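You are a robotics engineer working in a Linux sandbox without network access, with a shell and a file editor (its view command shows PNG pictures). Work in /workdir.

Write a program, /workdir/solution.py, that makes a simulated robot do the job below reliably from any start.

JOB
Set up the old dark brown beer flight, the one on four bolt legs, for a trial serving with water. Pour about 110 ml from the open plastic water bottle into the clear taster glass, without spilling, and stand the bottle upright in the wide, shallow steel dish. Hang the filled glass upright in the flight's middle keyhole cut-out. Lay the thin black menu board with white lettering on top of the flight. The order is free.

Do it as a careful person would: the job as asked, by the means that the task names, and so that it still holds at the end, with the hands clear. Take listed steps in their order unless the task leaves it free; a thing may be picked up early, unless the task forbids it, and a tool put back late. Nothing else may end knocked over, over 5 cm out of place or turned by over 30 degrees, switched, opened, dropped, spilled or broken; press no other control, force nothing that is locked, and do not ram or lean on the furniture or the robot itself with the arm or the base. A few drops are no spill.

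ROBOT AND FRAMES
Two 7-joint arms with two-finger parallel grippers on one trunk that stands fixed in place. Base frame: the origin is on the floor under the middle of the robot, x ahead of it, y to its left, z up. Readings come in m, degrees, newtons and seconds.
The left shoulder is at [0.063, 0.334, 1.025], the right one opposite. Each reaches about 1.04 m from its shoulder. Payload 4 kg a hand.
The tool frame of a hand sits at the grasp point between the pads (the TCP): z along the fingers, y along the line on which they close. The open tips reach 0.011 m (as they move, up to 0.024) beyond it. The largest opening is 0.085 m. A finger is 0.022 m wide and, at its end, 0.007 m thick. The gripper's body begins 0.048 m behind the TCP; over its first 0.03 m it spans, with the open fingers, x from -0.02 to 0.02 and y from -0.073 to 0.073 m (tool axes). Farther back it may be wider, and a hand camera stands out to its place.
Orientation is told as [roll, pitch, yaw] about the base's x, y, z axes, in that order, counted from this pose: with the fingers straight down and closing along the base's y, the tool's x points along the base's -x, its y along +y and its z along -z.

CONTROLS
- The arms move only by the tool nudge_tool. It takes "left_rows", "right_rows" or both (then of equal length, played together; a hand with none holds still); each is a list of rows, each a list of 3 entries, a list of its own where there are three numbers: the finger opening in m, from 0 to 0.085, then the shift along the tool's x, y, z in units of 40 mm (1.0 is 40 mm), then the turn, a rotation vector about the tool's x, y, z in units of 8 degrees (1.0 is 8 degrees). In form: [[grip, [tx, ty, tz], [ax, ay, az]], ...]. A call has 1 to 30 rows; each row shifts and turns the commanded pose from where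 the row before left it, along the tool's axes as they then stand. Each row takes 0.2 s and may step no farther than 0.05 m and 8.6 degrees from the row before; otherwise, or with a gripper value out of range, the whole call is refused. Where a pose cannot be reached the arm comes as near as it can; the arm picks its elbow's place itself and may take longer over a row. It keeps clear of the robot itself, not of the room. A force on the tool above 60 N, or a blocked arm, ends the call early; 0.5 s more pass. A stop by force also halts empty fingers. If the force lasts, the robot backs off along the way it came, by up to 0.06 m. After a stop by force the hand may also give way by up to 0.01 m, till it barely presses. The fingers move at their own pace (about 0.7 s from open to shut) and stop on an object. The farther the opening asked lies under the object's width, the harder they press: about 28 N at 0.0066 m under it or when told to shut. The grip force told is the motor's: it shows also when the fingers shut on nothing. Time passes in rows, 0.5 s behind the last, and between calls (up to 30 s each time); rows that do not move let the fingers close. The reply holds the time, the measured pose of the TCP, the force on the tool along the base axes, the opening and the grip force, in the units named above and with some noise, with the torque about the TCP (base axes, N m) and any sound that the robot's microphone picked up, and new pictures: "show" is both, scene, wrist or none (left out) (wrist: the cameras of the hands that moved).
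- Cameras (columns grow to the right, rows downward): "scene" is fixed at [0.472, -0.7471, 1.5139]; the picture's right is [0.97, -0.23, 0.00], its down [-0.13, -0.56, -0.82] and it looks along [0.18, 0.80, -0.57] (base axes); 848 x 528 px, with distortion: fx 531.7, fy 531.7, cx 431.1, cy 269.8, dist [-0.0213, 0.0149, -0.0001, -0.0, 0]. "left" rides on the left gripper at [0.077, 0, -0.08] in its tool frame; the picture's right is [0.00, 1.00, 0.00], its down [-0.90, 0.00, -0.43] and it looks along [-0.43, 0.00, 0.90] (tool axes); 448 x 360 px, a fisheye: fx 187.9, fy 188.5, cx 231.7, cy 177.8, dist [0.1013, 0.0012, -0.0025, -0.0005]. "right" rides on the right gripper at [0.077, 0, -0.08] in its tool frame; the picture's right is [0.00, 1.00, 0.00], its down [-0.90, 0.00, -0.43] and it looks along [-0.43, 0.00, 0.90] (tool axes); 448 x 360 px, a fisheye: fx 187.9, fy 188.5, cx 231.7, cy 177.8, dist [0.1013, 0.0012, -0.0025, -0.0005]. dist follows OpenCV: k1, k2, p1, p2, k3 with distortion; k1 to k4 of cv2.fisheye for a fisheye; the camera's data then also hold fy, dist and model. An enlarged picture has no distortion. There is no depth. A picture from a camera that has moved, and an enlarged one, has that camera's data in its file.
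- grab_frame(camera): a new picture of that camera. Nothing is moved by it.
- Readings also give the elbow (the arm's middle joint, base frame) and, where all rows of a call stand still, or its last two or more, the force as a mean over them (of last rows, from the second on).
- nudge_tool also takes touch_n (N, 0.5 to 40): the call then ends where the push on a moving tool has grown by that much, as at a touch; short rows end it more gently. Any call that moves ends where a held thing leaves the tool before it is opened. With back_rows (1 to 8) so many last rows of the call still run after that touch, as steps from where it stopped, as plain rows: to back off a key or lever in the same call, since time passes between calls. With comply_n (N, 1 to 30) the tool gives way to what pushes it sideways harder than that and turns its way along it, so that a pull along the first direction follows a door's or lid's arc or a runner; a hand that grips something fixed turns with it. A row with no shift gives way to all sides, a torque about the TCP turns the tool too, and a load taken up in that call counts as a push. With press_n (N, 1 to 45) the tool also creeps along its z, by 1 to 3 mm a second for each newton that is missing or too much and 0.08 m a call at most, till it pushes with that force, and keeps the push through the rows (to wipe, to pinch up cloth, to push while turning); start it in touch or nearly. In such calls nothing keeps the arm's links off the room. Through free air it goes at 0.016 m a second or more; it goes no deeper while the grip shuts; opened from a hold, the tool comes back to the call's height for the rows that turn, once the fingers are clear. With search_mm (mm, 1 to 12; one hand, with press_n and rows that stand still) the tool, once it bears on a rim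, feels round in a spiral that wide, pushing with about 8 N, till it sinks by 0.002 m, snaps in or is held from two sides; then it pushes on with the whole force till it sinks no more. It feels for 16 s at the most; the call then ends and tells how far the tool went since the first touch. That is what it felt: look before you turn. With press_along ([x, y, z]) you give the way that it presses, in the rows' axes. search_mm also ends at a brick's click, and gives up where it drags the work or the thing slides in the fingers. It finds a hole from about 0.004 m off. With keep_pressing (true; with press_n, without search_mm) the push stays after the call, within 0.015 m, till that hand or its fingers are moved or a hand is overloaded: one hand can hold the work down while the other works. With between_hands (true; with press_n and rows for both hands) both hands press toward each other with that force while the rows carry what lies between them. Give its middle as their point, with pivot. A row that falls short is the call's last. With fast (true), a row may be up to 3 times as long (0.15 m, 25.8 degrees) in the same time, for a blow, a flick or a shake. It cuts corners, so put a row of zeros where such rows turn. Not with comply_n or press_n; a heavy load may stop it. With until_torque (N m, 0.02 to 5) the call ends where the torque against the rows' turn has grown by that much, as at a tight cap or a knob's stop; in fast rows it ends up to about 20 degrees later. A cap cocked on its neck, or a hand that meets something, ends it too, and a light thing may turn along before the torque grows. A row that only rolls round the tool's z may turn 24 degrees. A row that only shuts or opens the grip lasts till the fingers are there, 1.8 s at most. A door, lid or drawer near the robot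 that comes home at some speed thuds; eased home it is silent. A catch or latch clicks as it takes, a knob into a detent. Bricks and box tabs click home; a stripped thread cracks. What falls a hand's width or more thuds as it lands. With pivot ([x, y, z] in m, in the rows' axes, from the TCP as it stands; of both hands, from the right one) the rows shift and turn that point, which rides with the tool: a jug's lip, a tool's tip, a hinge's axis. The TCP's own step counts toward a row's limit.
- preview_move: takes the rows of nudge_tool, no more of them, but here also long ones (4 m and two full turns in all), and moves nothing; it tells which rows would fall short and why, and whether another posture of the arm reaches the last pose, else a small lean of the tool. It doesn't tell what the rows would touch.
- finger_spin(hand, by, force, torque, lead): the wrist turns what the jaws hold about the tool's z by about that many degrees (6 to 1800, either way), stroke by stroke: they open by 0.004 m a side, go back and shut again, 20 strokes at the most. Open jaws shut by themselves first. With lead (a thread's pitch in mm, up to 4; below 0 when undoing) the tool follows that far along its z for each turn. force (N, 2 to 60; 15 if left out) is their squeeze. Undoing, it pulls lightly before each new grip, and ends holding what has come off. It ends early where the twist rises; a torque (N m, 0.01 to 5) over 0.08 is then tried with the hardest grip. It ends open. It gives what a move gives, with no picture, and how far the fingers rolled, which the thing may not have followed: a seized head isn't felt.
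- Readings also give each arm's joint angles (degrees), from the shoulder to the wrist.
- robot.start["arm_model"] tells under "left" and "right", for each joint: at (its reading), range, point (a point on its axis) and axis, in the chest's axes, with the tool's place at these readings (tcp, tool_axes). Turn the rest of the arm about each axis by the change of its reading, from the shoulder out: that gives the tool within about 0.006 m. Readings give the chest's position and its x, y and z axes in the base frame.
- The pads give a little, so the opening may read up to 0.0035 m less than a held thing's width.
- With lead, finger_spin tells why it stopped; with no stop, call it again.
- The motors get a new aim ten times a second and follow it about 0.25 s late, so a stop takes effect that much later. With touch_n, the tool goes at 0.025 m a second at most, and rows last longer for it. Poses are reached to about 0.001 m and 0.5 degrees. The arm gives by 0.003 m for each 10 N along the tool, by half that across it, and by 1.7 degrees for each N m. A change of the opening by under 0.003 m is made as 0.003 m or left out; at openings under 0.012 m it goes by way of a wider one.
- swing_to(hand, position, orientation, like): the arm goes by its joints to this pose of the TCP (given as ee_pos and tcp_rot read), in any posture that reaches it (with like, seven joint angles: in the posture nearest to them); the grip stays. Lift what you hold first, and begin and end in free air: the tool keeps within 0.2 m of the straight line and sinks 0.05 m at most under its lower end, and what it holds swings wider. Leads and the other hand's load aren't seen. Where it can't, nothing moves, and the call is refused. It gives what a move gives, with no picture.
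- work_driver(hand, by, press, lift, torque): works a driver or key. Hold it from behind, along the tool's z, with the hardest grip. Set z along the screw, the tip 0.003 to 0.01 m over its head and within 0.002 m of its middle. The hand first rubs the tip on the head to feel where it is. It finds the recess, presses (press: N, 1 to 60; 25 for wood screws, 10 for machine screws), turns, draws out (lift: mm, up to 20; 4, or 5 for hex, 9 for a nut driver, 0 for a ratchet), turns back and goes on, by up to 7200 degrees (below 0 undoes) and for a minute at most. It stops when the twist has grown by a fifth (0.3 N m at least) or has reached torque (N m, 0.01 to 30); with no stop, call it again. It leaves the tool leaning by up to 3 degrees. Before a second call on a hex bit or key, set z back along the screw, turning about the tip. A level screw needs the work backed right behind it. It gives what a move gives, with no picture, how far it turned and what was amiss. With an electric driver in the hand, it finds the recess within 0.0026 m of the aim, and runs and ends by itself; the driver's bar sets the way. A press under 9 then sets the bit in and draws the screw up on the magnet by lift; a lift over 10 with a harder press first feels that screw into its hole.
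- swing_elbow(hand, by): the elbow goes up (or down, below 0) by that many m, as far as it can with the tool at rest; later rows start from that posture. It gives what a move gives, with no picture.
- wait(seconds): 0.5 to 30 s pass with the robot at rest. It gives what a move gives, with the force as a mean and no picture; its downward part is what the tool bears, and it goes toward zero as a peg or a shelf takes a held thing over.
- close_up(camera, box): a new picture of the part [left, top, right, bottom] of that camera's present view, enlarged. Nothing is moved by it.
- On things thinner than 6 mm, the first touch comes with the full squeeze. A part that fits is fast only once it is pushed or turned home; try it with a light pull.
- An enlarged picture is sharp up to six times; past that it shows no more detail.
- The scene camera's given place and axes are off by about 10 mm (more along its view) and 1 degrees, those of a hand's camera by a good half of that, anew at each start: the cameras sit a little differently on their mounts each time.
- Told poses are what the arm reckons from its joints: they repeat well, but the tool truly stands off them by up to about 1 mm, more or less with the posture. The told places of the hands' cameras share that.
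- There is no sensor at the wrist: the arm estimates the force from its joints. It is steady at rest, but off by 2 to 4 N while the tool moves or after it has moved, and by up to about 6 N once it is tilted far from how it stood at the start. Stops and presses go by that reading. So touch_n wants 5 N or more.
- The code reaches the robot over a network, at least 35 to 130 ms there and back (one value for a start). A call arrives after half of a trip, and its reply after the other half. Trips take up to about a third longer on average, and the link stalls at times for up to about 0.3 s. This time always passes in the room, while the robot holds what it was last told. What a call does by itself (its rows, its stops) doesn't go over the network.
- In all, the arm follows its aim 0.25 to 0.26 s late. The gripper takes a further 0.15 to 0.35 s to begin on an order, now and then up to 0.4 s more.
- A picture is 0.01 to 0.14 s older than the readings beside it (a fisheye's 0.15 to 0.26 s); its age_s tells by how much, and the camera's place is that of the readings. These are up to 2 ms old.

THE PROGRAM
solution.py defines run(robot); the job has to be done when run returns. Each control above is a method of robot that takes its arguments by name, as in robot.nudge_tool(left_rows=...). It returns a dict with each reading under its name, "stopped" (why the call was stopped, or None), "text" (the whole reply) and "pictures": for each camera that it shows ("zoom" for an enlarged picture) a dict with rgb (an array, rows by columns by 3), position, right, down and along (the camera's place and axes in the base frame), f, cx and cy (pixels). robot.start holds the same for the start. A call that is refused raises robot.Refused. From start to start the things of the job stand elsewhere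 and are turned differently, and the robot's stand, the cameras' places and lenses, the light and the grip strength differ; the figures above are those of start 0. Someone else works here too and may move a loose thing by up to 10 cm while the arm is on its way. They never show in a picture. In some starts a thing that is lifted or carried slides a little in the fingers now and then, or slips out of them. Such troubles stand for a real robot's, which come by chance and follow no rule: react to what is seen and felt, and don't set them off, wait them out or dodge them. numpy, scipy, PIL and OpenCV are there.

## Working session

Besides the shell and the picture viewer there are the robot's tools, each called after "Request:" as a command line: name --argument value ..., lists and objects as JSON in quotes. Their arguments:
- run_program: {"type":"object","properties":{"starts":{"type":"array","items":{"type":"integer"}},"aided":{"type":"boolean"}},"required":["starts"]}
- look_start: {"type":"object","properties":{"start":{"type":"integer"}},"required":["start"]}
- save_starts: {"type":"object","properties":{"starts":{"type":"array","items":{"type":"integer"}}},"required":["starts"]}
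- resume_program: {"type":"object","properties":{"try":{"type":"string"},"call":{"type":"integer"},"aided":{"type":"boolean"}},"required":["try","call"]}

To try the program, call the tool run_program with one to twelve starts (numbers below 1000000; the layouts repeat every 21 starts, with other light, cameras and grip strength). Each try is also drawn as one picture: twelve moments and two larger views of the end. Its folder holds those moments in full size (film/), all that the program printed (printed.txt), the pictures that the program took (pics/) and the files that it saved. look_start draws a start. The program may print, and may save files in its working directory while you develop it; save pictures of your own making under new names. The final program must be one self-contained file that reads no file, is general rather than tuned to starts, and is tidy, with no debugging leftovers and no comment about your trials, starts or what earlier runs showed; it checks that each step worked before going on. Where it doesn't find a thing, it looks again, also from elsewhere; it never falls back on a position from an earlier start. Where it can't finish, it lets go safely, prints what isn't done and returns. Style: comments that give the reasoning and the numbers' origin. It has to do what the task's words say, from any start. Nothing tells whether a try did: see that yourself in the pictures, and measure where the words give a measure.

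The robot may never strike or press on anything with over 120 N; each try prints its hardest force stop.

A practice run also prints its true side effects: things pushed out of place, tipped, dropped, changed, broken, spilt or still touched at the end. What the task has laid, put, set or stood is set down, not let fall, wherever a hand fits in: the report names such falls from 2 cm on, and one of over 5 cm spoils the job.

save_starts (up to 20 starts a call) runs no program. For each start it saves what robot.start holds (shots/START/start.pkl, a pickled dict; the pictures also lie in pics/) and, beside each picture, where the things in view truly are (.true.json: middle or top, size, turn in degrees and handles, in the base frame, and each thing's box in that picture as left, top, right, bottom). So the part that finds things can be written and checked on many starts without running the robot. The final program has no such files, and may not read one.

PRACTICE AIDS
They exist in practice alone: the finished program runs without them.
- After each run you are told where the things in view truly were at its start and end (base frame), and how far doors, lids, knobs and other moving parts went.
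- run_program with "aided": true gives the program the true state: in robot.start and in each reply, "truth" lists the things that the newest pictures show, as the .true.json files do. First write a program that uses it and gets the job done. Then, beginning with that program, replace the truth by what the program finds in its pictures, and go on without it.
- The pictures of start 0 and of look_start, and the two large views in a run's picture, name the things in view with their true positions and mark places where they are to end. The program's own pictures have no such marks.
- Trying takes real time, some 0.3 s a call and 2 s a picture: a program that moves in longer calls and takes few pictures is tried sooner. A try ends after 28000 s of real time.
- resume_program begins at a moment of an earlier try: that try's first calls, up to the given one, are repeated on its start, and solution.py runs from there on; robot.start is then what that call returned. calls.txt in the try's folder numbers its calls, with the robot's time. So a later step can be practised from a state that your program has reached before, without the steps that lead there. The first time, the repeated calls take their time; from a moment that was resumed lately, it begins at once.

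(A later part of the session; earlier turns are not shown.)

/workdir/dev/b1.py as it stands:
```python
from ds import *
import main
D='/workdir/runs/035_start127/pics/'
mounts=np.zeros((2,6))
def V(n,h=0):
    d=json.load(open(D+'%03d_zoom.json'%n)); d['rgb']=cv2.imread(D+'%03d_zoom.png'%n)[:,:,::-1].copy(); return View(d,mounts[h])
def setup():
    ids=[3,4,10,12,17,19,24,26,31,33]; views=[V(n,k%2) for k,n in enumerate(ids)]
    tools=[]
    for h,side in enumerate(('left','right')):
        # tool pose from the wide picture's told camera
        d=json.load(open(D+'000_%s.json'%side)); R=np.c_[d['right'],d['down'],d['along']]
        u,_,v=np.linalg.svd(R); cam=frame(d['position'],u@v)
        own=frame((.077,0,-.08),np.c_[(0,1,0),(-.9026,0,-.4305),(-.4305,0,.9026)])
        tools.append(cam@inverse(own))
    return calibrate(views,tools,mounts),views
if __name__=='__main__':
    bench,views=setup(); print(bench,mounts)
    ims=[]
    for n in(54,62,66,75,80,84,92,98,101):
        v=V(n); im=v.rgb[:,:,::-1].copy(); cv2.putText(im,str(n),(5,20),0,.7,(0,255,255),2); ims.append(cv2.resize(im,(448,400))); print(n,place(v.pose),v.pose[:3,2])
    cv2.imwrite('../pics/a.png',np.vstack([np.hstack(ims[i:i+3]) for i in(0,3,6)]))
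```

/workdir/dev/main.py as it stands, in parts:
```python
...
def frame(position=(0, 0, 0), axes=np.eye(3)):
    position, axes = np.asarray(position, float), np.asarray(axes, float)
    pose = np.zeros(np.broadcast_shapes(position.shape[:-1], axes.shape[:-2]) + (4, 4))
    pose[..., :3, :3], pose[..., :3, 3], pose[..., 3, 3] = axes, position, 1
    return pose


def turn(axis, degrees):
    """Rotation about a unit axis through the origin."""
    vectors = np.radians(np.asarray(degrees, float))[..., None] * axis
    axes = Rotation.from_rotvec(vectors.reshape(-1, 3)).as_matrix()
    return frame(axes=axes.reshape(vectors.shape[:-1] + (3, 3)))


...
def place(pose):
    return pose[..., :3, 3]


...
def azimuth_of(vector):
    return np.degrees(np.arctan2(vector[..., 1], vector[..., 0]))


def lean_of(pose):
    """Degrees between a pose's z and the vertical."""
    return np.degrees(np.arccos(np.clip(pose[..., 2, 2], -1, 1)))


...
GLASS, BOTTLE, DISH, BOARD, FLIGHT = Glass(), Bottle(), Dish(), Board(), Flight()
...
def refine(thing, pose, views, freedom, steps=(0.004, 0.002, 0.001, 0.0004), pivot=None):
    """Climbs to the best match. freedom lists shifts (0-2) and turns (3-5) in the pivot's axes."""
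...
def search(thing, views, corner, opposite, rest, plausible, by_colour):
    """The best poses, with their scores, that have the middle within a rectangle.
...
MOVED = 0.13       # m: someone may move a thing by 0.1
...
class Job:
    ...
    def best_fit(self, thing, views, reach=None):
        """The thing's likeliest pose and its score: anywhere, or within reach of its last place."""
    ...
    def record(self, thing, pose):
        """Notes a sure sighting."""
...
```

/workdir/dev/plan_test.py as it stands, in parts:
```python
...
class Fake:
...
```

View /workdir/pics/a.png

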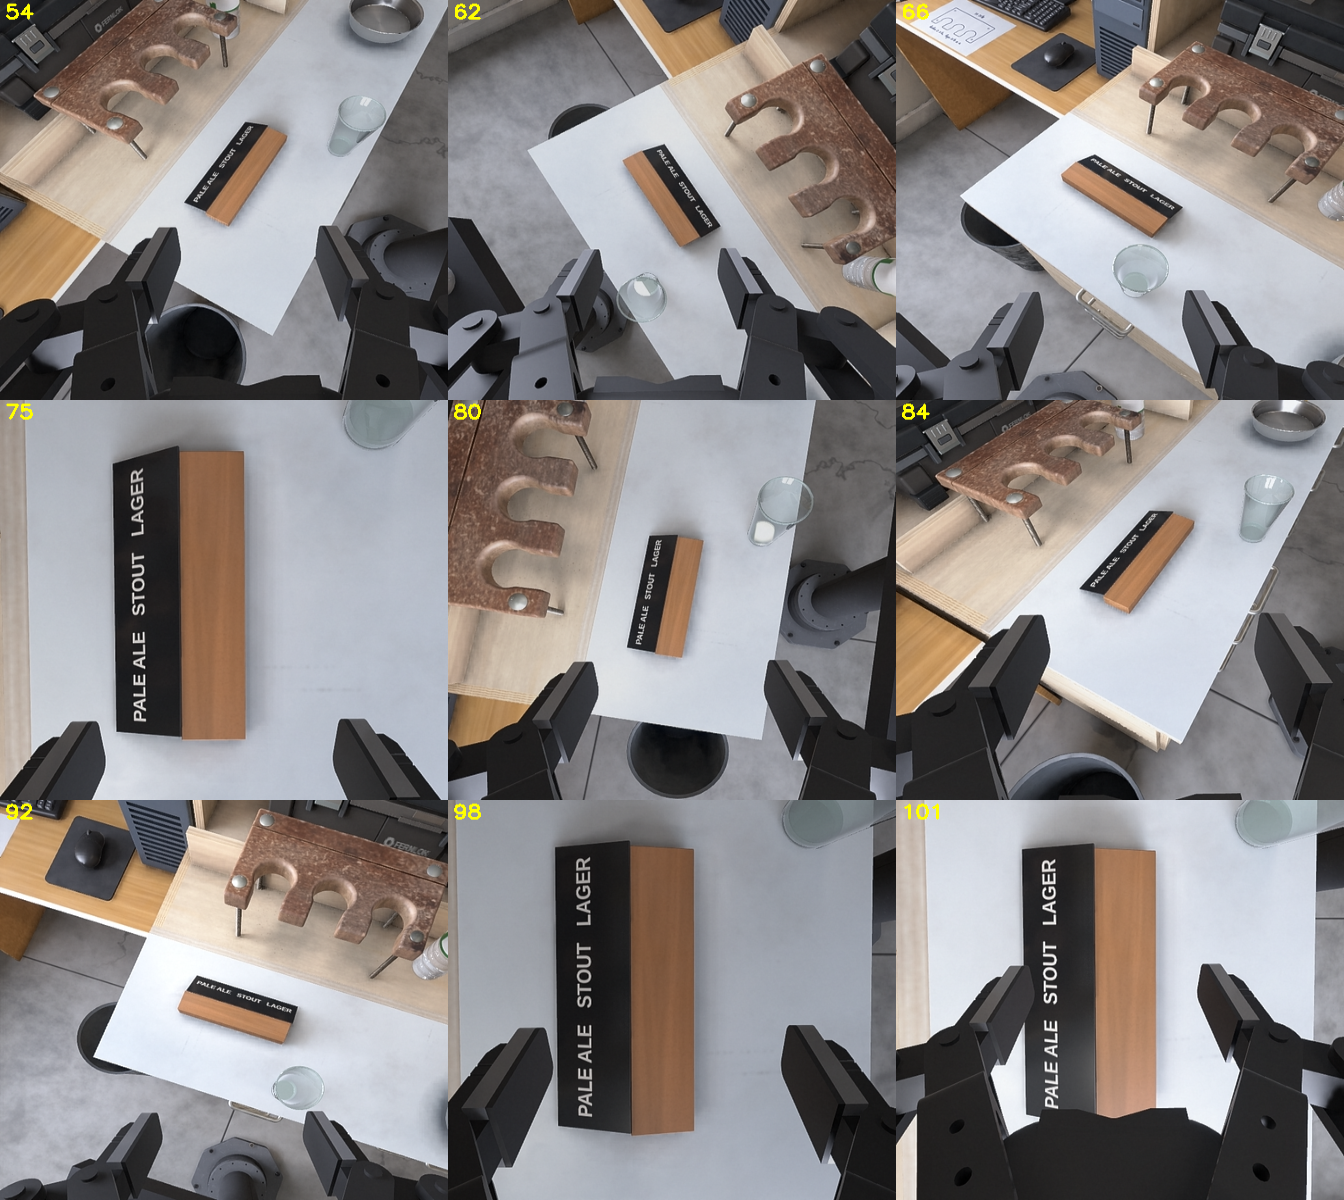

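```bash
cd /workdir/dev; cat > b2.py <<'EOF'
from b1 import *
from plan_test import Fake
bench,views=setup()
job=Job(Fake(1)); job.bench=bench
main.note=lambda t,**d: print('   ',t,place(d['pose']).round(4),'lean %.0f az %.0f'%(lean_of(d['pose']),azimuth_of(d['pose'][:3,0]))) if 'pose' in d else None
for th in(FLIGHT,BOARD): job.record(th,job.best_fit(th,views)[0])
start=job.at[BOARD]
for ids in[(54,62,66),(80,84,92),(106,113,117)]:
    vs=[V(n) for n in ids]; job.at[BOARD]=start; t=time.time()
    job.dropped.add(BOARD)
    p,s=job.best_fit(BOARD,vs,MOVED); print('%.1fs'%(time.time()-t))
    for roll in(-25,25):
        f=search(BOARD,vs,*(place(start)[:2]+[[-MOVED],[MOVED]]),frame((0,0,bench+.0105))@turn(Y,roll),lambda p:True,True)
        q,s=max(f,key=lambda e:e[1]); r,s2=refine(BOARD,q,vs,range(6),steps=(0.004,0.002,0.001,0.0004))
        print(ids,roll,place(q),'%.2f'%s,'->',place(r),'lean %.1f %.2f'%(lean_of(r),s2))
EOF
python3 b2.py; grep -h "put spot" ../runs/028*/log.txt | grep -v "lean 0$" | awk '{print $NF}' | sort -n | uniq -c; grep -h "in hand" ../runs/02[3-8]*/log.txt ../runs/03[0-4]*/log.txt | python3 -c "
import sys,re,numpy as np
for l in sys.stdin:
    m=re.search(r'in hand (\w+) shift \[(.*?)\]',l)
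    if m:
        v=np.array(m[2].split(),float)
        if np.linalg.norm(v)>4.5: print(m[1],v)"
```

```text
    detect flight at 0.859: 0.75 / 0.43 [0.8324 0.1506 0.8592] lean 0 az 0
    detect menu board at 0.879: 1.77 / 1.31 [0.6    0.2304 0.8792] lean 0 az 0
    detect menu board at 0.879: 1.43 / 1.12 [0.5952 0.231  0.8792] lean 0 az 0
1.0s
(54, 62, 66) -25 [0.5974 0.2297 0.8697] 1.19 -> [0.6005 0.2301 0.8678] lean 41.3 1.52
(54, 62, 66) 25 [0.6426 0.228  0.8697] 2.19 -> [0.6416 0.2276 0.872 ] lean 23.5 2.29
    detect menu board at 0.881: 1.60 / 1.17 [0.5962 0.2298 0.8809] lean 10 az 0
0.8s
(80, 84, 92) -25 [0.5975 0.2299 0.8697] 1.20 -> [0.6016 0.2299 0.8653] lean 41.8 1.56
(80, 84, 92) 25 [0.6426 0.2274 0.8697] 2.24 -> [0.6424 0.2274 0.8702] lean 23.3 2.32
    detect menu board at 0.879: 1.58 / 1.20 [0.595  0.2303 0.8792] lean 0 az 0
0.7s
(106, 113, 117) -25 [0.5973 0.231  0.8697] 1.21 -> [0.5955 0.231  0.8778] lean 1.9 1.59
(106, 113, 117) 25 [0.6426 0.2284 0.8697] 2.16 -> [0.6426 0.228  0.8697] lean 22.9 2.28
      7 20
      3 28
bottle [-3.5  0.2 -3.5]
bottle [4.4 1.8 1.5]
bottle [-10.6  -0.2   1.5]
bottle [-5.5  0.2  0.3]
bottle [-0.7  0.4  6.3]
glass [-19.5  -1.6   8.7]
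glass [-4.9 -1.3  2.1]
bottle [-0.9 -0.9  7.1]
bottle [-5.2 -0.1 -1.2]
glass [-13.3   1.6  11.2]
bottle [ 1.4 -1.6  5.7]
bottle [-4.1 -0.6 -2.3]
bottle [ 2.4 -0.2  4.8]
bottle [-1.4  0.3 -5. ]
glass [ 1.1 -0.8  4.7]
bottle [ 2.  -1.1  5.7]
bottle [-5.4  0.5  4.8]
bottle [-5.5 -0.1  2. ]
glass [ 9.9 -0.   0.2]
glass [-2.4 -1.  11.5]
glass [ 5.5  0.5 -6.8]
glass [-18.4   0.6  16.5]
glass [ 8.9  0.4 -7.1]
glass [ 8.1 -0.   2.3]
glass [-6.1  0.2 12.1]
glass [ 3.9  0.6 -7.6]
glass [ 5.1 -1.  -5.1]
glass [ 14.2   0.  -11. ]
bottle [ 0.  -0.2  4.8]
bottle [-14.8   0.8   4.5]
bottle [ 3.9  1.3 -4.8]
bottle [-19.2  -0.4   9.4]
bottle [-12.3  -0.6  -1.5]
bottle [-5.6 -0.4 13.1]
bottle [ -2.1   1.6 -17. ]
bottle [0.7 0.7 4.8]
bottle [-18.3   1.5   5.7]
bottle [-3.7  2.  -2.8]
bottle [ 3.3 -0.7 -3. ]
glass [ 5.1  0.3 -1. ]
bottle [-2.1  2.6  4.5]
bottle [ 0.5  1.6 -5.4]
bottle [-12.6  -0.7 -11.3]
glass [ 6.8  0.8 -0.4]
glass [ 4.3 -0.9 24.6]
```

```bash
cd /workdir; ls; wc -l solution.py src/*; cmp solution.py dev/fallback_v4.py && echo same; ls dev | head -80
```

```text
dev
mont.py
pics
runs
shots
show_truth.py
solution.py
src
start0
  1593 solution.py
    12 src/head.txt
     4 src/p0_note.py
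    95 src/p1_geometry.py
   434 src/p2_vision.py
   319 src/p3_motion.py
   752 src/p4_job.py
  3209 total
same
__pycache__
b1.py
b2.py
build.py
c1.py
c2.py
c3.py
c4.py
c5.py
c6.py
c7.py
c8.py
cal0.py
cand_v4.py
ds.py
e1.py
e2.py
e3.py
e70.py
e71.py
e72.py
e73.py
e74.py
e75.py
e76.py
e9.py
ed.py
fallback_v1.py
fallback_v2.py
fallback_v4.py
g1.py
g2.py
g3.py
g4.py
g5.py
h1.py
h2.py
hooks.py
inh.py
kin.py
l1.py
l2.py
l3.py
l4.py
l5.py
l6.py
l7.py
lg.sh
lib0.py
m.py
main.py
ov.py
plan_test.py
src_v2
src_v3
src_v4
stub.sh
t1.py
t10.py
t11.py
t12.py
t13.py
t14.py
t15.py
t16.py
t17.py
t18.py
t19.py
t2.py
t20.py
t21.py
t22.py
t23.py
t24.py
t25.py
t3.py
t4.py
t5.py
t6.py
t7.py
```

```bash
cd /workdir; cat src/p4_job.py | sed -n 1,420p
```

```text
# --------------------------------------------------------------------------
# The water in the glass
# --------------------------------------------------------------------------

class Gauge:
    """Reads the water's height on the glass's inner wall.

    Brightness misleads, as the water bends the plank's edges into level lines. But the
    surface is more teal than the water under it and the empty glass above it.
    """

    HEIGHTS = np.arange(0.008, 0.1, 0.0004)

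    def __init__(self, pose, view):
        self.pose, self.match = pose, match(GLASS, pose[None], [view])[0]
        around = np.r_[-70:71:2, 110:251:2]  # from the camera's side: the near wall, then the far one
        radius = np.interp(self.HEIGHTS, *np.transpose(GLASS.bore))
        facing = azimuth_of(place(view.pose) - place(pose))
        self.wall = place(pose) + circle(radius[:, None], self.HEIGHTS[:, None], facing + around)
        self.inward = np.sign(np.cos(np.radians(around)))  # the surface shows above its near edge, under its far one
        self.before = self.steps(view)

    def steps(self, view):
        """On the unrolled wall: how much more teal it gets toward where the surface would be."""
        teal = view.sample(view.log, view.project(self.wall)) @ [-1, 0.5, 0.5]
        return gaussian_filter(teal, (3, 0), order=(1, 0)) * self.inward

    @staticmethod
    def volume(height):
        """Millilitres in the bore, a cut-off cone, up to a height."""
        floor, a = GLASS.bore[0]
        b = np.interp(height, *np.transpose(GLASS.bore))
        return 1e6 * np.pi / 3 * max(height - floor, 0) * (a * a + a * b + b * b)

    def read(self, view):
        """Millilitres, or None if no waterline shows."""
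        if match(GLASS, self.pose[None], [view])[0] < 0.5 * self.match:
            raise Trouble("the glass has moved")
        steps = self.steps(view)
        line = np.maximum(np.minimum(steps, steps - self.before), 0).mean(1)  # steps that are there, and new
        note('gauge %.1f peak %.1f match %.2f' % (self.volume(self.HEIGHTS[line.argmax()]), (line.max() - np.median(line)) * 1e4, match(GLASS, self.pose[None], [view])[0] / self.match), thing=GLASS, pose=None, views=[view])
        # Grain and drops give up to 0.0006, a waterline 0.0015 or more.
        return self.volume(self.HEIGHTS[line.argmax()]) if line.max() - np.median(line) > 0.0009 else None


# --------------------------------------------------------------------------
# The job
# --------------------------------------------------------------------------

PORTION = 110      # ml
HOVER = 0.31       # m over the bench: a swing may sink 0.05, and the bottle stands 0.213 tall
BENCH_FRONT = 0.4  # m: the bench begins at or before this x
OFFCUT = 0.02      # m: the height of the wood that the menu board lies on
DISH_FLOOR = 0.015
MOVED = 0.13       # m: someone may move a thing by 0.1
WORKPLACE = (0.32, -0.48), (0.97, 0.42)  # the corners of the bench's part that the hands can reach
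MAST = block(frame(-0.05 * X), (0, 0), 0, 2, 0.06)  # it stands on the trunk, between the shoulders
SEAT = frame((FLIGHT.keyhole_x, 0, 0.049))  # the glass in the flight's frame, its taper bearing in the keyhole
THINGS = FLIGHT, DISH, BOTTLE, BOARD, GLASS  # in the order of finding: the glass is the faintest
LET_GO = {GLASS: OPEN, BOTTLE: OPEN, BOARD: 0.062}  # the opening that frees each thing
LEAST_MATCH = {GLASS: 0.4, BOTTLE: 0.4, DISH: 0.5, BOARD: 0.8, FLIGHT: 0.35}

# The left hand's poses for the first look (position, azimuth, pitch); the right one's are mirrored.
SURVEY = [((0.45, 0.22, 1.22), 20, 72), ((0.65, 0.13, 1.2), -10, 70),
          ((0.53, 0.14, 1.2), -50, 48), ((0.47, 0.14, 1.19), -5, 48)]
PARKED = (0.42, 0.34, 1.22), 0, 65

# The furniture around the flight, in its frame: (x from, to), (y from, to), (foot, top).
FURNITURE = [((-0.135, 0.22), (0.275, 0.42), (0.25, 0.36)),   # work light
             ((-0.09, 0.09), (-0.67, -0.335), (0, 0.125)),    # oak flight
             ((0.155, 0.45), (-0.3, 0.23), (0, 0.17)),        # toolbox
             ((0.065, 0.1), (-0.33, 0.25), (0, 0.04)),        # rail
             ((0.2, 0.5), (0.3, 0.4), (0, 0.8))]              # side panel

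# The bottle's tilt, its lip's height over the glass's rim, and how far the lip stays short of the
# glass's middle. The hand turns on the spot beside the glass, and the lip comes down as fast as the
# bottle's foot swings clear of the plank. The last 8 mm are for the stream, which curves forward.
POUR_PATH = np.array([(0, 0.21, 0.116), (20, 0.19, 0.079), (45, 0.145, 0.04), (60, 0.095, 0.022),
                      (70, 0.057, 0.008), (77, 0.035, 0.008), (83, 0.025, 0.008), (95, 0.025, 0.008)])
READY = 70  # by the bottle's shape, water up to its shoulder starts to run at 73 degrees


class Job:
    def __init__(self, robot):
        self.readings = dict(robot.start)
        self.mounts = np.zeros((2, 6))
        self.left = Arm(robot, "left", self.readings, self.mounts[0])
        self.right = Arm(robot, "right", self.readings, self.mounts[1])
        self.bench = None
        self.at = {}          # where each thing was last seen at rest
        self.lost = set()     # things that have to be searched for
        self.dropped = set()  # things that have slipped out of a hand
        self.furniture, self.offcut = [], []
        self.water = 0.0
        self.retries = 0      # of the present step

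    def other(self, arm):
        return self.right if arm is self.left else self.left

    def choose(self, cost, what):
        """The number of the cheapest candidate. Retries shuffle the near ties, so as to try other ways."""
        note('%s: %d of %d, cost %.1f' % (what, np.isfinite(cost).sum(), len(cost), cost.min()))
        if not np.isfinite(cost.min()):
            raise Trouble(f"there is no clear way to {what}")
        return int((cost + self.retries * np.random.default_rng(self.retries).random(len(cost))).argmin())

    def thing_blocks(self, without=()):
        blocks = []
        for thing, pose in self.at.items():
            if thing in without or thing in (self.left.thing, self.right.thing):
                continue
            if thing is BOTTLE:  # its body, and its neck
                blocks += [block(pose, (0, 0), 0, 0.16, 0.032), block(pose, (0, 0), 0, thing.height, 0.023)]
            elif is_toppled(pose):
                blocks.append(block(frame(middle_of(thing, pose)), (0, 0), -0.03, 0.04, 0.06))
            elif isinstance(thing, Round):
                blocks.append(block(pose, (0, 0), 0, thing.height, thing.half[0]))
            else:
                blocks.append(block(pose, thing.half, 0, thing.height))
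        return blocks

    def room(self, without=()):
        """All that stands in the room."""
        bench = block(frame(self.bench * Z), (0.4, 1), -0.5, 0, middle=(0.7, 0))
        offcut = [] if BOARD in without else self.offcut
        return np.array([bench, MAST] + self.furniture + offcut + self.thing_blocks(without))

    def blocks(self, arm, without=()):
        """All that the arm has to keep clear of."""
        return np.r_[self.room(without), self.other(arm).blocks()]

    def hovering(self, arm, tools, inward=0):
        """Poses over these, high enough to swing; drawn toward the shoulder, they stay in reach."""
        tools = frame(circle(-inward, 0, azimuth_of(place(tools) - arm.points[0]))) @ tools
        return raised(tools, np.maximum(self.bench + HOVER - place(tools)[..., 2], 0))

    # ---- finding things

    def levels(self, thing):
        """The heights at which a thing's foot can rest."""
        higher = {BOARD: (OFFCUT, FLIGHT.height), BOTTLE: (DISH_FLOOR,), GLASS: (place(SEAT)[2],)}
        return self.bench + np.array([0, *higher.get(thing, ())])

    def is_over(self, pose, support, spot, reach):
        return support in self.at and np.linalg.norm((place(pose) - place(self.at[support] @ spot))[:2]) < reach

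    def plausible(self, thing, pose):
        """The bottle stands higher only in the dish, and the glass only in its keyhole."""
        higher = place(pose)[2] > self.bench + 0.008 and not is_toppled(pose)
        if thing is BOTTLE:
            return higher == self.is_over(pose, DISH, frame(), DISH.half[0])
        if thing is GLASS and higher:
            return self.is_over(pose, FLIGHT, SEAT, 0.015)
        if thing is GLASS:  # keyholes, the bottle and the dish are round too, but it cannot stand inside them
            core = carried(pose[None], np.array([[0, 0, 0.03, 0.01]]))
            return clearance(core, self.room(without=(GLASS, BOARD))).min() > 0
        return True

    def best_fit(self, thing, views, reach=None):
        """The thing's likeliest pose and its score: anywhere, or within reach of its last place."""
        by_colour = thing in (BOTTLE, BOARD, FLIGHT)
        if thing is FLIGHT and reach:
            # Its colour tells it from the oak flight, but from the side a sheen hides that. And as
            # its keyholes repeat, the places one keyhole to the left and right always have to compete.
            by_colour, reach = False, MOVED
        area = WORKPLACE if reach is None else middle_of(thing, self.at[thing])[:2] + [[-reach], [reach]]
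        # It takes views from several sides to tell a thing's height and lean.
        rests = [self.at[thing]] if len(views) == 1 else list(frame(np.outer(self.levels(thing), Z)))
        if thing is GLASS and len(views) > 1 and GLASS in self.dropped:  # then it may lie on its side
            rests.append(raised(TOPPLED_GLASS.rest, self.bench))
        found = []
        for rest in rests:
            shape = TOPPLED_GLASS if thing is GLASS and is_toppled(rest) else thing
            found += search(shape, views, *area, rest, lambda pose: self.plausible(thing, pose), by_colour)
        middle = frame((*np.mean(area, 0), self.bench))
        pose, score = max(found, key=lambda entry: entry[1], default=(middle, 0))
        if thing is BOARD and len(views) > 1:  # after a slip it may lean on something
            leaning, better = refine(BOARD, pose, views, range(6), steps=(0.008, 0.004, 0.002, 0.001, 0.0004))
            if better > 1.12 * score and lean_of(leaning) > 3:
                pose, score = leaning, better
        note('detect %s at %.3f: %.2f / %.2f' % (thing.name, place(pose)[2], score, max([0] + [s for p, s in found if gap(p, pose)[0] > 0.006])), thing=thing, pose=pose, views=views)
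        return pose, score

    def record(self, thing, pose):
        """Notes a sure sighting."""
        self.at[thing] = pose
        self.lost.discard(thing)
        if thing is BOARD and not self.offcut and abs(place(pose)[2] - self.bench - OFFCUT) < 0.005:
            self.offcut = [block(pose, (0.02, 0.1), -OFFCUT, 0)]
        if thing is FLIGHT and not self.furniture:
            self.furniture = [block(pose, (np.ptp(x) / 2, np.ptp(y) / 2), *z, middle=(np.mean(x), np.mean(y)))
                              for x, y, z in FURNITURE]

    def survey(self):
        """Both hands look over the bench from above everything on it; on a retry from farther back."""
        arms = self.left, self.right
        for arm in arms:
            arm.set_opening(OPEN)
        views, tools = [arm.look((100, 80, 364, 300)) for arm in arms], [arm.pose for arm in arms]
        for number, ((x, y, z), azimuth, pitch) in enumerate(SURVEY):
            for arm in arms:
                goal = aimed((x - 0.015 * (self.retries % 5), arm.sign * y, z), arm.sign * azimuth, pitch)
                if number == 0:  # elbow up and camera ahead, which leaves the wrist room to roll
                    arm.swing(goal, (10, 0, 0, 80, 10, 85, -45))
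                else:
                    arm.go(goal)
            views += [arm.look((100, 20, 364, 240)) for arm in arms]
        self.bench = calibrate(views, tools, self.mounts)
        note('bench %.4f' % self.bench, mounts=self.mounts)
        self.lost = set(THINGS)
        for thing in THINGS:
            self.at[thing], score = self.best_fit(thing, views)
            if score > LEAST_MATCH[thing]:
                self.record(thing, self.at[thing])

    def lookouts(self, thing):
        """Tool poses high over the bench from which the camera has the thing in view, and their costs."""
        middle = place(self.at[thing])[:2]
        azimuth, pitch, back = combinations(range(-120, 121, 20), (30, 45, 60), (0.1, 0.18, 0.26))
        tools = aimed(np.r_[middle, self.bench + HOVER] - circle(back, 0, azimuth), azimuth, pitch)
        sight = apply(inverse(tools @ self.left.camera), np.array([[*middle, self.bench + thing.height]]))[:, 0]
        # The fingers fill the picture's lower part, so the thing is best 10 degrees above its middle.
        above = np.degrees(np.arctan2(-sight[:, 1], sight[:, 2]))
        return tools, ((above - 10) / 12) ** 2 + 3 * back

    def sight_lines(self, tools, thing, points):
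        """Thin spheres from each tool's camera to the thing's points: eight before each, three from it on."""
        eyes = place(tools @ self.left.camera)[:, None, None]
        lines = eyes + np.linspace(0.2, 1.2, 11)[:, None] * (apply(self.at[thing], points)[:, None] - eyes)
        return np.concatenate([lines, np.full(lines.shape[:3] + (1,), 0.008)], 3)

    def find(self, thing):
        """Looks for a lost thing around its last place, with a free hand.

        In one view chance edges can pass for a clear thing, so it takes three from different sides.
        """
        arm = self.left if self.left.thing is None else self.right
        self.park(self.other(arm))
        self.withdraw(arm)
        tools, cost = self.lookouts(thing)
        blocks = self.blocks(arm)
        lines = self.sight_lines(tools, thing, circle(0.07, thing.height / 2, np.arange(0, 360, 45)))
        cost += 6 * (clearance(lines[:, :, :8], self.blocks(arm, without=(thing,))).min(2) < 0).mean(1)
        near, wide = [], []
        for _ in range(5):
            joints, swing = arm.rate_swing(tools, blocks)
            best = self.choose(cost + swing, f"look for the {thing.name}")
            arm.swing(tools[best], joints[best])
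            near.append(arm.look(arm.box_around(thing, self.at[thing], MOVED)))
            wide.append(arm.look())
            cost += 6 * (gap(tools @ arm.camera, tools[best] @ arm.camera)[0] < 0.17)
            if len(near) >= 3:
                pose, score = self.best_fit(thing, near, MOVED)
                if score > LEAST_MATCH[thing]:
                    self.record(thing, pose)
                    return
        self.at[thing] = self.best_fit(thing, wide)[0]  # only a guess, around which the next search begins
        raise Trouble(f"the {thing.name} does not show from any side")

    def look_again(self, thing, arm):
        """Takes a close look at a thing and gives its fit. If it is no longer where it was, the step starts over."""
        before = self.at[thing]
        view = arm.look(arm.box_around(thing, before, 0.025))
        pose, score = self.best_fit(thing, [view], 0.025)
        if isinstance(thing, Round) and not is_toppled(pose):
            pose, score = settle(thing, pose, view)
        standing = raised(pose, place(before)[2] - place(pose)[2])
        distance, angle = gap(before, standing)
        note('again %s %.2f moved %.1f lift %.1f' % (thing.name, score, distance * 1e3, (place(pose) - place(before))[2] * 1e3))
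        if score < LEAST_MATCH[thing] or distance > 0.01 or angle > 6:
            self.lost.add(thing)
            raise Trouble(f"the {thing.name} is no longer where it was")
        self.record(thing, standing)
        return pose

    # ---- taking and putting

    def withdraw(self, arm):
        """Takes a hand up to where it can swing: back along its fingers, then up and, if need be, in or aside."""
        if place(arm.aim)[2] > self.bench + HOVER - 0.005:
            return
        backs = (0, 0.04, 0.08, 0.12) if arm.thing is None else (0,)
        back, inward, aside = combinations(backs, (0, 0.07, 0.14), (0, 0.15, 0.3))
        away = backed(arm.aim, back)
        up = frame(np.outer(arm.sign * aside, Y)) @ self.hovering(arm, away, inward)
        for blocks in (self.blocks(arm), self.room()):  # at a pinch, the robot keeps its arms apart by itself
            cost = arm.rate_route([(up, arm.body(), blocks)], 10 * (back + inward + 2 * aside), away)[0]
            if np.isfinite(cost.min()):
                break
            note('withdraw blocked')
        else:  # with something close all round, the way the hand came is the safest
            cost = 200 * (inward + aside - back)
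        best = self.choose(cost, "withdraw the hand")
        note('withdraw back %.2f inward %.2f aside %.2f' % (back[best], inward[best], aside[best]))
        arm.go(away[best], up[best])

    def park(self, arm):
        """Puts an empty hand out of the other one's way, with a step aside first if the swing needs it."""
        position, azimuth, pitch = PARKED
        goal = aimed(np.multiply(position, (1, arm.sign, 1)), azimuth, pitch)
        if arm.thing is not None or gap(arm.aim, goal)[0] < 0.01:
            return
        self.withdraw(arm)
        shifts = combinations((0, -0.1, 0.1), arm.sign * np.array([0, 0.1, 0.2]), (0, 0.08)).T
        asides, blocks = frame(shifts) @ arm.aim, self.blocks(arm)
        cost, ((_, postures),) = arm.rate_route([(asides, arm.body(), blocks)], 10 * np.linalg.norm(shifts, axis=1))
        joints, swing = arm.rate_swing(np.broadcast_to(goal, asides.shape), blocks, postures[-1])
        best = self.choose(cost + swing, "park the hand")
        if best:
            arm.go(asides[best])
        arm.swing(goal, joints[best])

    def take(self, arm, thing, grips, cost, stops, opening):
        """Picks a thing up by the best of the grips (tool poses in its frame).

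        On its way in, the hand stops at the given distances to look again.
        """
        if self.other(arm).thing is not None:  # that hand will be needed for its camera
            self.put_aside(self.other(arm))
        self.park(self.other(arm))
        self.withdraw(arm)
        inward = np.repeat((0, 0.14), len(grips))
        grips, cost = np.r_[grips, grips], np.r_[cost, cost + 3]
        tools, hand = self.at[thing] @ grips, hand_spheres(opening)
        near = backed(tools, stops[0])
        hover = self.hovering(arm, near, inward)
        everything, others = self.blocks(arm), self.blocks(arm, without=(thing,))
        joints, swing = arm.rate_swing(hover, everything)
        legs = [(near, hand, everything), (backed(tools, 0.005), hand, others), (raised(tools, 0.1), hand, others)]
        best = self.choose(arm.rate_route(legs, cost + swing, hover, joints)[0], f"take the {thing.name}")
        note('grip az %.0f pitch %.0f joints %s' % (azimuth_of(tools[best][:3, 2]), lean_of(tools[best]) - 90, joints[best].round()))
        arm.swing(hover[best], joints[best])
        arm.opening = opening
        for back in stops:
            arm.go(backed(self.at[thing] @ grips[best], back))
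            self.look_again(thing, arm)
        arm.go(self.at[thing] @ grips[best], pace=(0.015, 4))
        width = 2 * float(BOARD.half[0] if thing is BOARD else thing.radius(place(grips[best])[2]))
        arm.set_opening(width - 0.015)  # from 0.0066 m under the width on, the grip is the hardest
        note('width %.4f force %.1f' % (arm.width, self.readings[arm.side + '_grasp_force']))
        if abs(arm.width - width) > 0.006:
            arm.set_opening(opening)
            self.lost.add(thing)
            raise Trouble(f"the fingers did not close on the {thing.name}")
        arm.thing, arm.grip, arm.slipped = thing, grips[best], False
        arm.go(raised(arm.aim, 0.03), pace=(0.008, 4))
        self.check_grip(arm)

    def check_grip(self, arm, watcher=None):
        """Makes sure that the thing is still held; with both cameras, also measures how it has slid."""
        thing, pose = arm.thing, arm.pose @ inverse(arm.grip)
        if not arm.holding:
            raise Trouble(f"the {thing.name} has slipped out of the fingers")
        if watcher is None or thing is BOARD:  # the board has 5 mm of pad under it, so it holds or it drops
            return
        views = [hand.look(hand.box_around(thing, pose, 0.012)) for hand in (arm, watcher)]
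        seen = (held_bottle if thing is BOTTLE else held_glass)(arm.pose, pose, views)
        note('in hand %s %s width %.4f' % (thing.name, 'NOT SEEN' if seen is None else 'shift %s turn %.1f' % ((place(inverse(inverse(seen) @ arm.pose) @ arm.grip) * 1000).round(1), gap(pose, seen)[1]), arm.width), thing=thing, pose=seen, views=views, tool=arm.pose, grip=arm.grip)
        if seen is not None:
            ends = np.outer((0, thing.height), Z)
            slide = np.linalg.norm(place(inverse(seen) @ arm.pose) - place(arm.grip))
            if np.linalg.norm(apply(seen, ends) - apply(pose, ends), axis=1).max() > 0.002:  # the fit's own error
                arm.grip = inverse(seen) @ arm.pose
            if slide > 0.008:  # the hand's way has to be planned anew
                raise Trouble(f"the {thing.name} has slid by {slide:.3f} m in the fingers")

    def post_watcher(self, arm, cost, tracks, busy, spots, spot_cost, target, points):
        """Picks one of the arm's routes, and sends the free hand to watch a target from the best spot.

        The spot has to be clear of the whole route, and see the target's points while the
        arm is on the legs that busy names. Gives the route's number.
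        """
        watcher = self.other(arm)
        self.withdraw(watcher)
        hover, blocks = self.hovering(watcher, spots), self.blocks(watcher)
        joints, swing = watcher.rate_swing(hover, blocks)
        self.choose(swing, f"watch the {target.name}")
        descent = [(spots, watcher.body(), blocks)]
        spot_cost, ((_, postures),) = watcher.rate_route(descent, spot_cost + swing, hover, joints)
        watchers = np.concatenate([carried(spots, watcher.body()), watcher.link_spheres(postures[-1])], 1)
        lines = self.sight_lines(spots, target, points)
        hidden = clearance(lines[:, :, :8], self.room(without=(target,))).min(2) < 0
        totals = np.full((len(cost), len(spots)), np.inf)
        for route in np.argsort(cost)[:min(10, np.isfinite(cost).sum())]:
            swept = [arm.blocks(ways[::-2, route], postures[::-2, route]) for ways, postures in tracks]
            working = [arm.blocks(ways[-1:, route], postures[-1:, route]) for ways, postures in tracks[busy]]
            covered = hidden | (clearance(lines, np.concatenate(working)).min(2) < 0)
            room = clearance(watchers, np.concatenate(swept)) - 0.01
            totals[route] = cost[route] + spot_cost + crowding(room) + 12 * covered.mean(1)
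        route, spot = np.unravel_index(self.choose(totals.ravel(), f"watch the {target.name}"), totals.shape)
        note('route cost %.1f; watch az %.0f pitch %.0f at %s cost %.1f' % (cost[route], azimuth_of(spots[spot][:3, 2]), lean_of(spots[spot]) - 90, place(spots[spot]).round(2), spot_cost[spot]))
        watcher.swing(hover[spot], joints[spot])
        watcher.go(spots[spot])
        self.look_again(target, watcher)
        return route

    def carry(self, arm, spots, cost, over, leave):
        """Brings the held thing to a height over the best of the spots (poses of the thing).

        Gives that spot's number, and the tracks from there down and away again.
        """
        self.park(self.other(arm))
        spot, level, swerve = combinations(range(len(spots)), (0.07, 0.145, 0.25), (0, -0.12, 0.12))
        spot = spot.astype(int)
        goals, heights = spots[spot] @ arm.grip, place(spots[spot])[:, 2] - self.bench
        height = place(arm.aim @ inverse(arm.grip))[2] - self.bench
        start = raised(arm.aim, np.maximum(level - height, 0))
        end = raised(goals, np.maximum(level - heights, over))
        middle = blend(start, end, [0.5])[0]
        middle[:, :3, 3] += circle(swerve, 0, azimuth_of(place(end) - place(start)) + 90)
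        body, blocks = arm.body(), self.blocks(arm)
        # The thing may begin inside the dish or a keyhole, so on the way up only the hand is checked.
        legs = [(start, hand_spheres(arm.width), blocks)]
        legs += [(way, body, blocks) for way in (middle, end, raised(goals, over))]
        legs += [(raised(way, 0.008), hand_spheres(LET_GO[arm.thing]), blocks) for way in (goals, backed(goals, leave))]
        cost, tracks = arm.rate_route(legs, cost[spot] + 12 * level + 15 * abs(swerve))
        best = self.choose(cost, f"put the {arm.thing.name} down")
        note('put spot %d level %.2f swerve %.2f az %.0f lean %.0f' % (spot[best], level[best], swerve[best], azimuth_of(goals[best][:3, 2]), lean_of(spots[spot[best]])))
```

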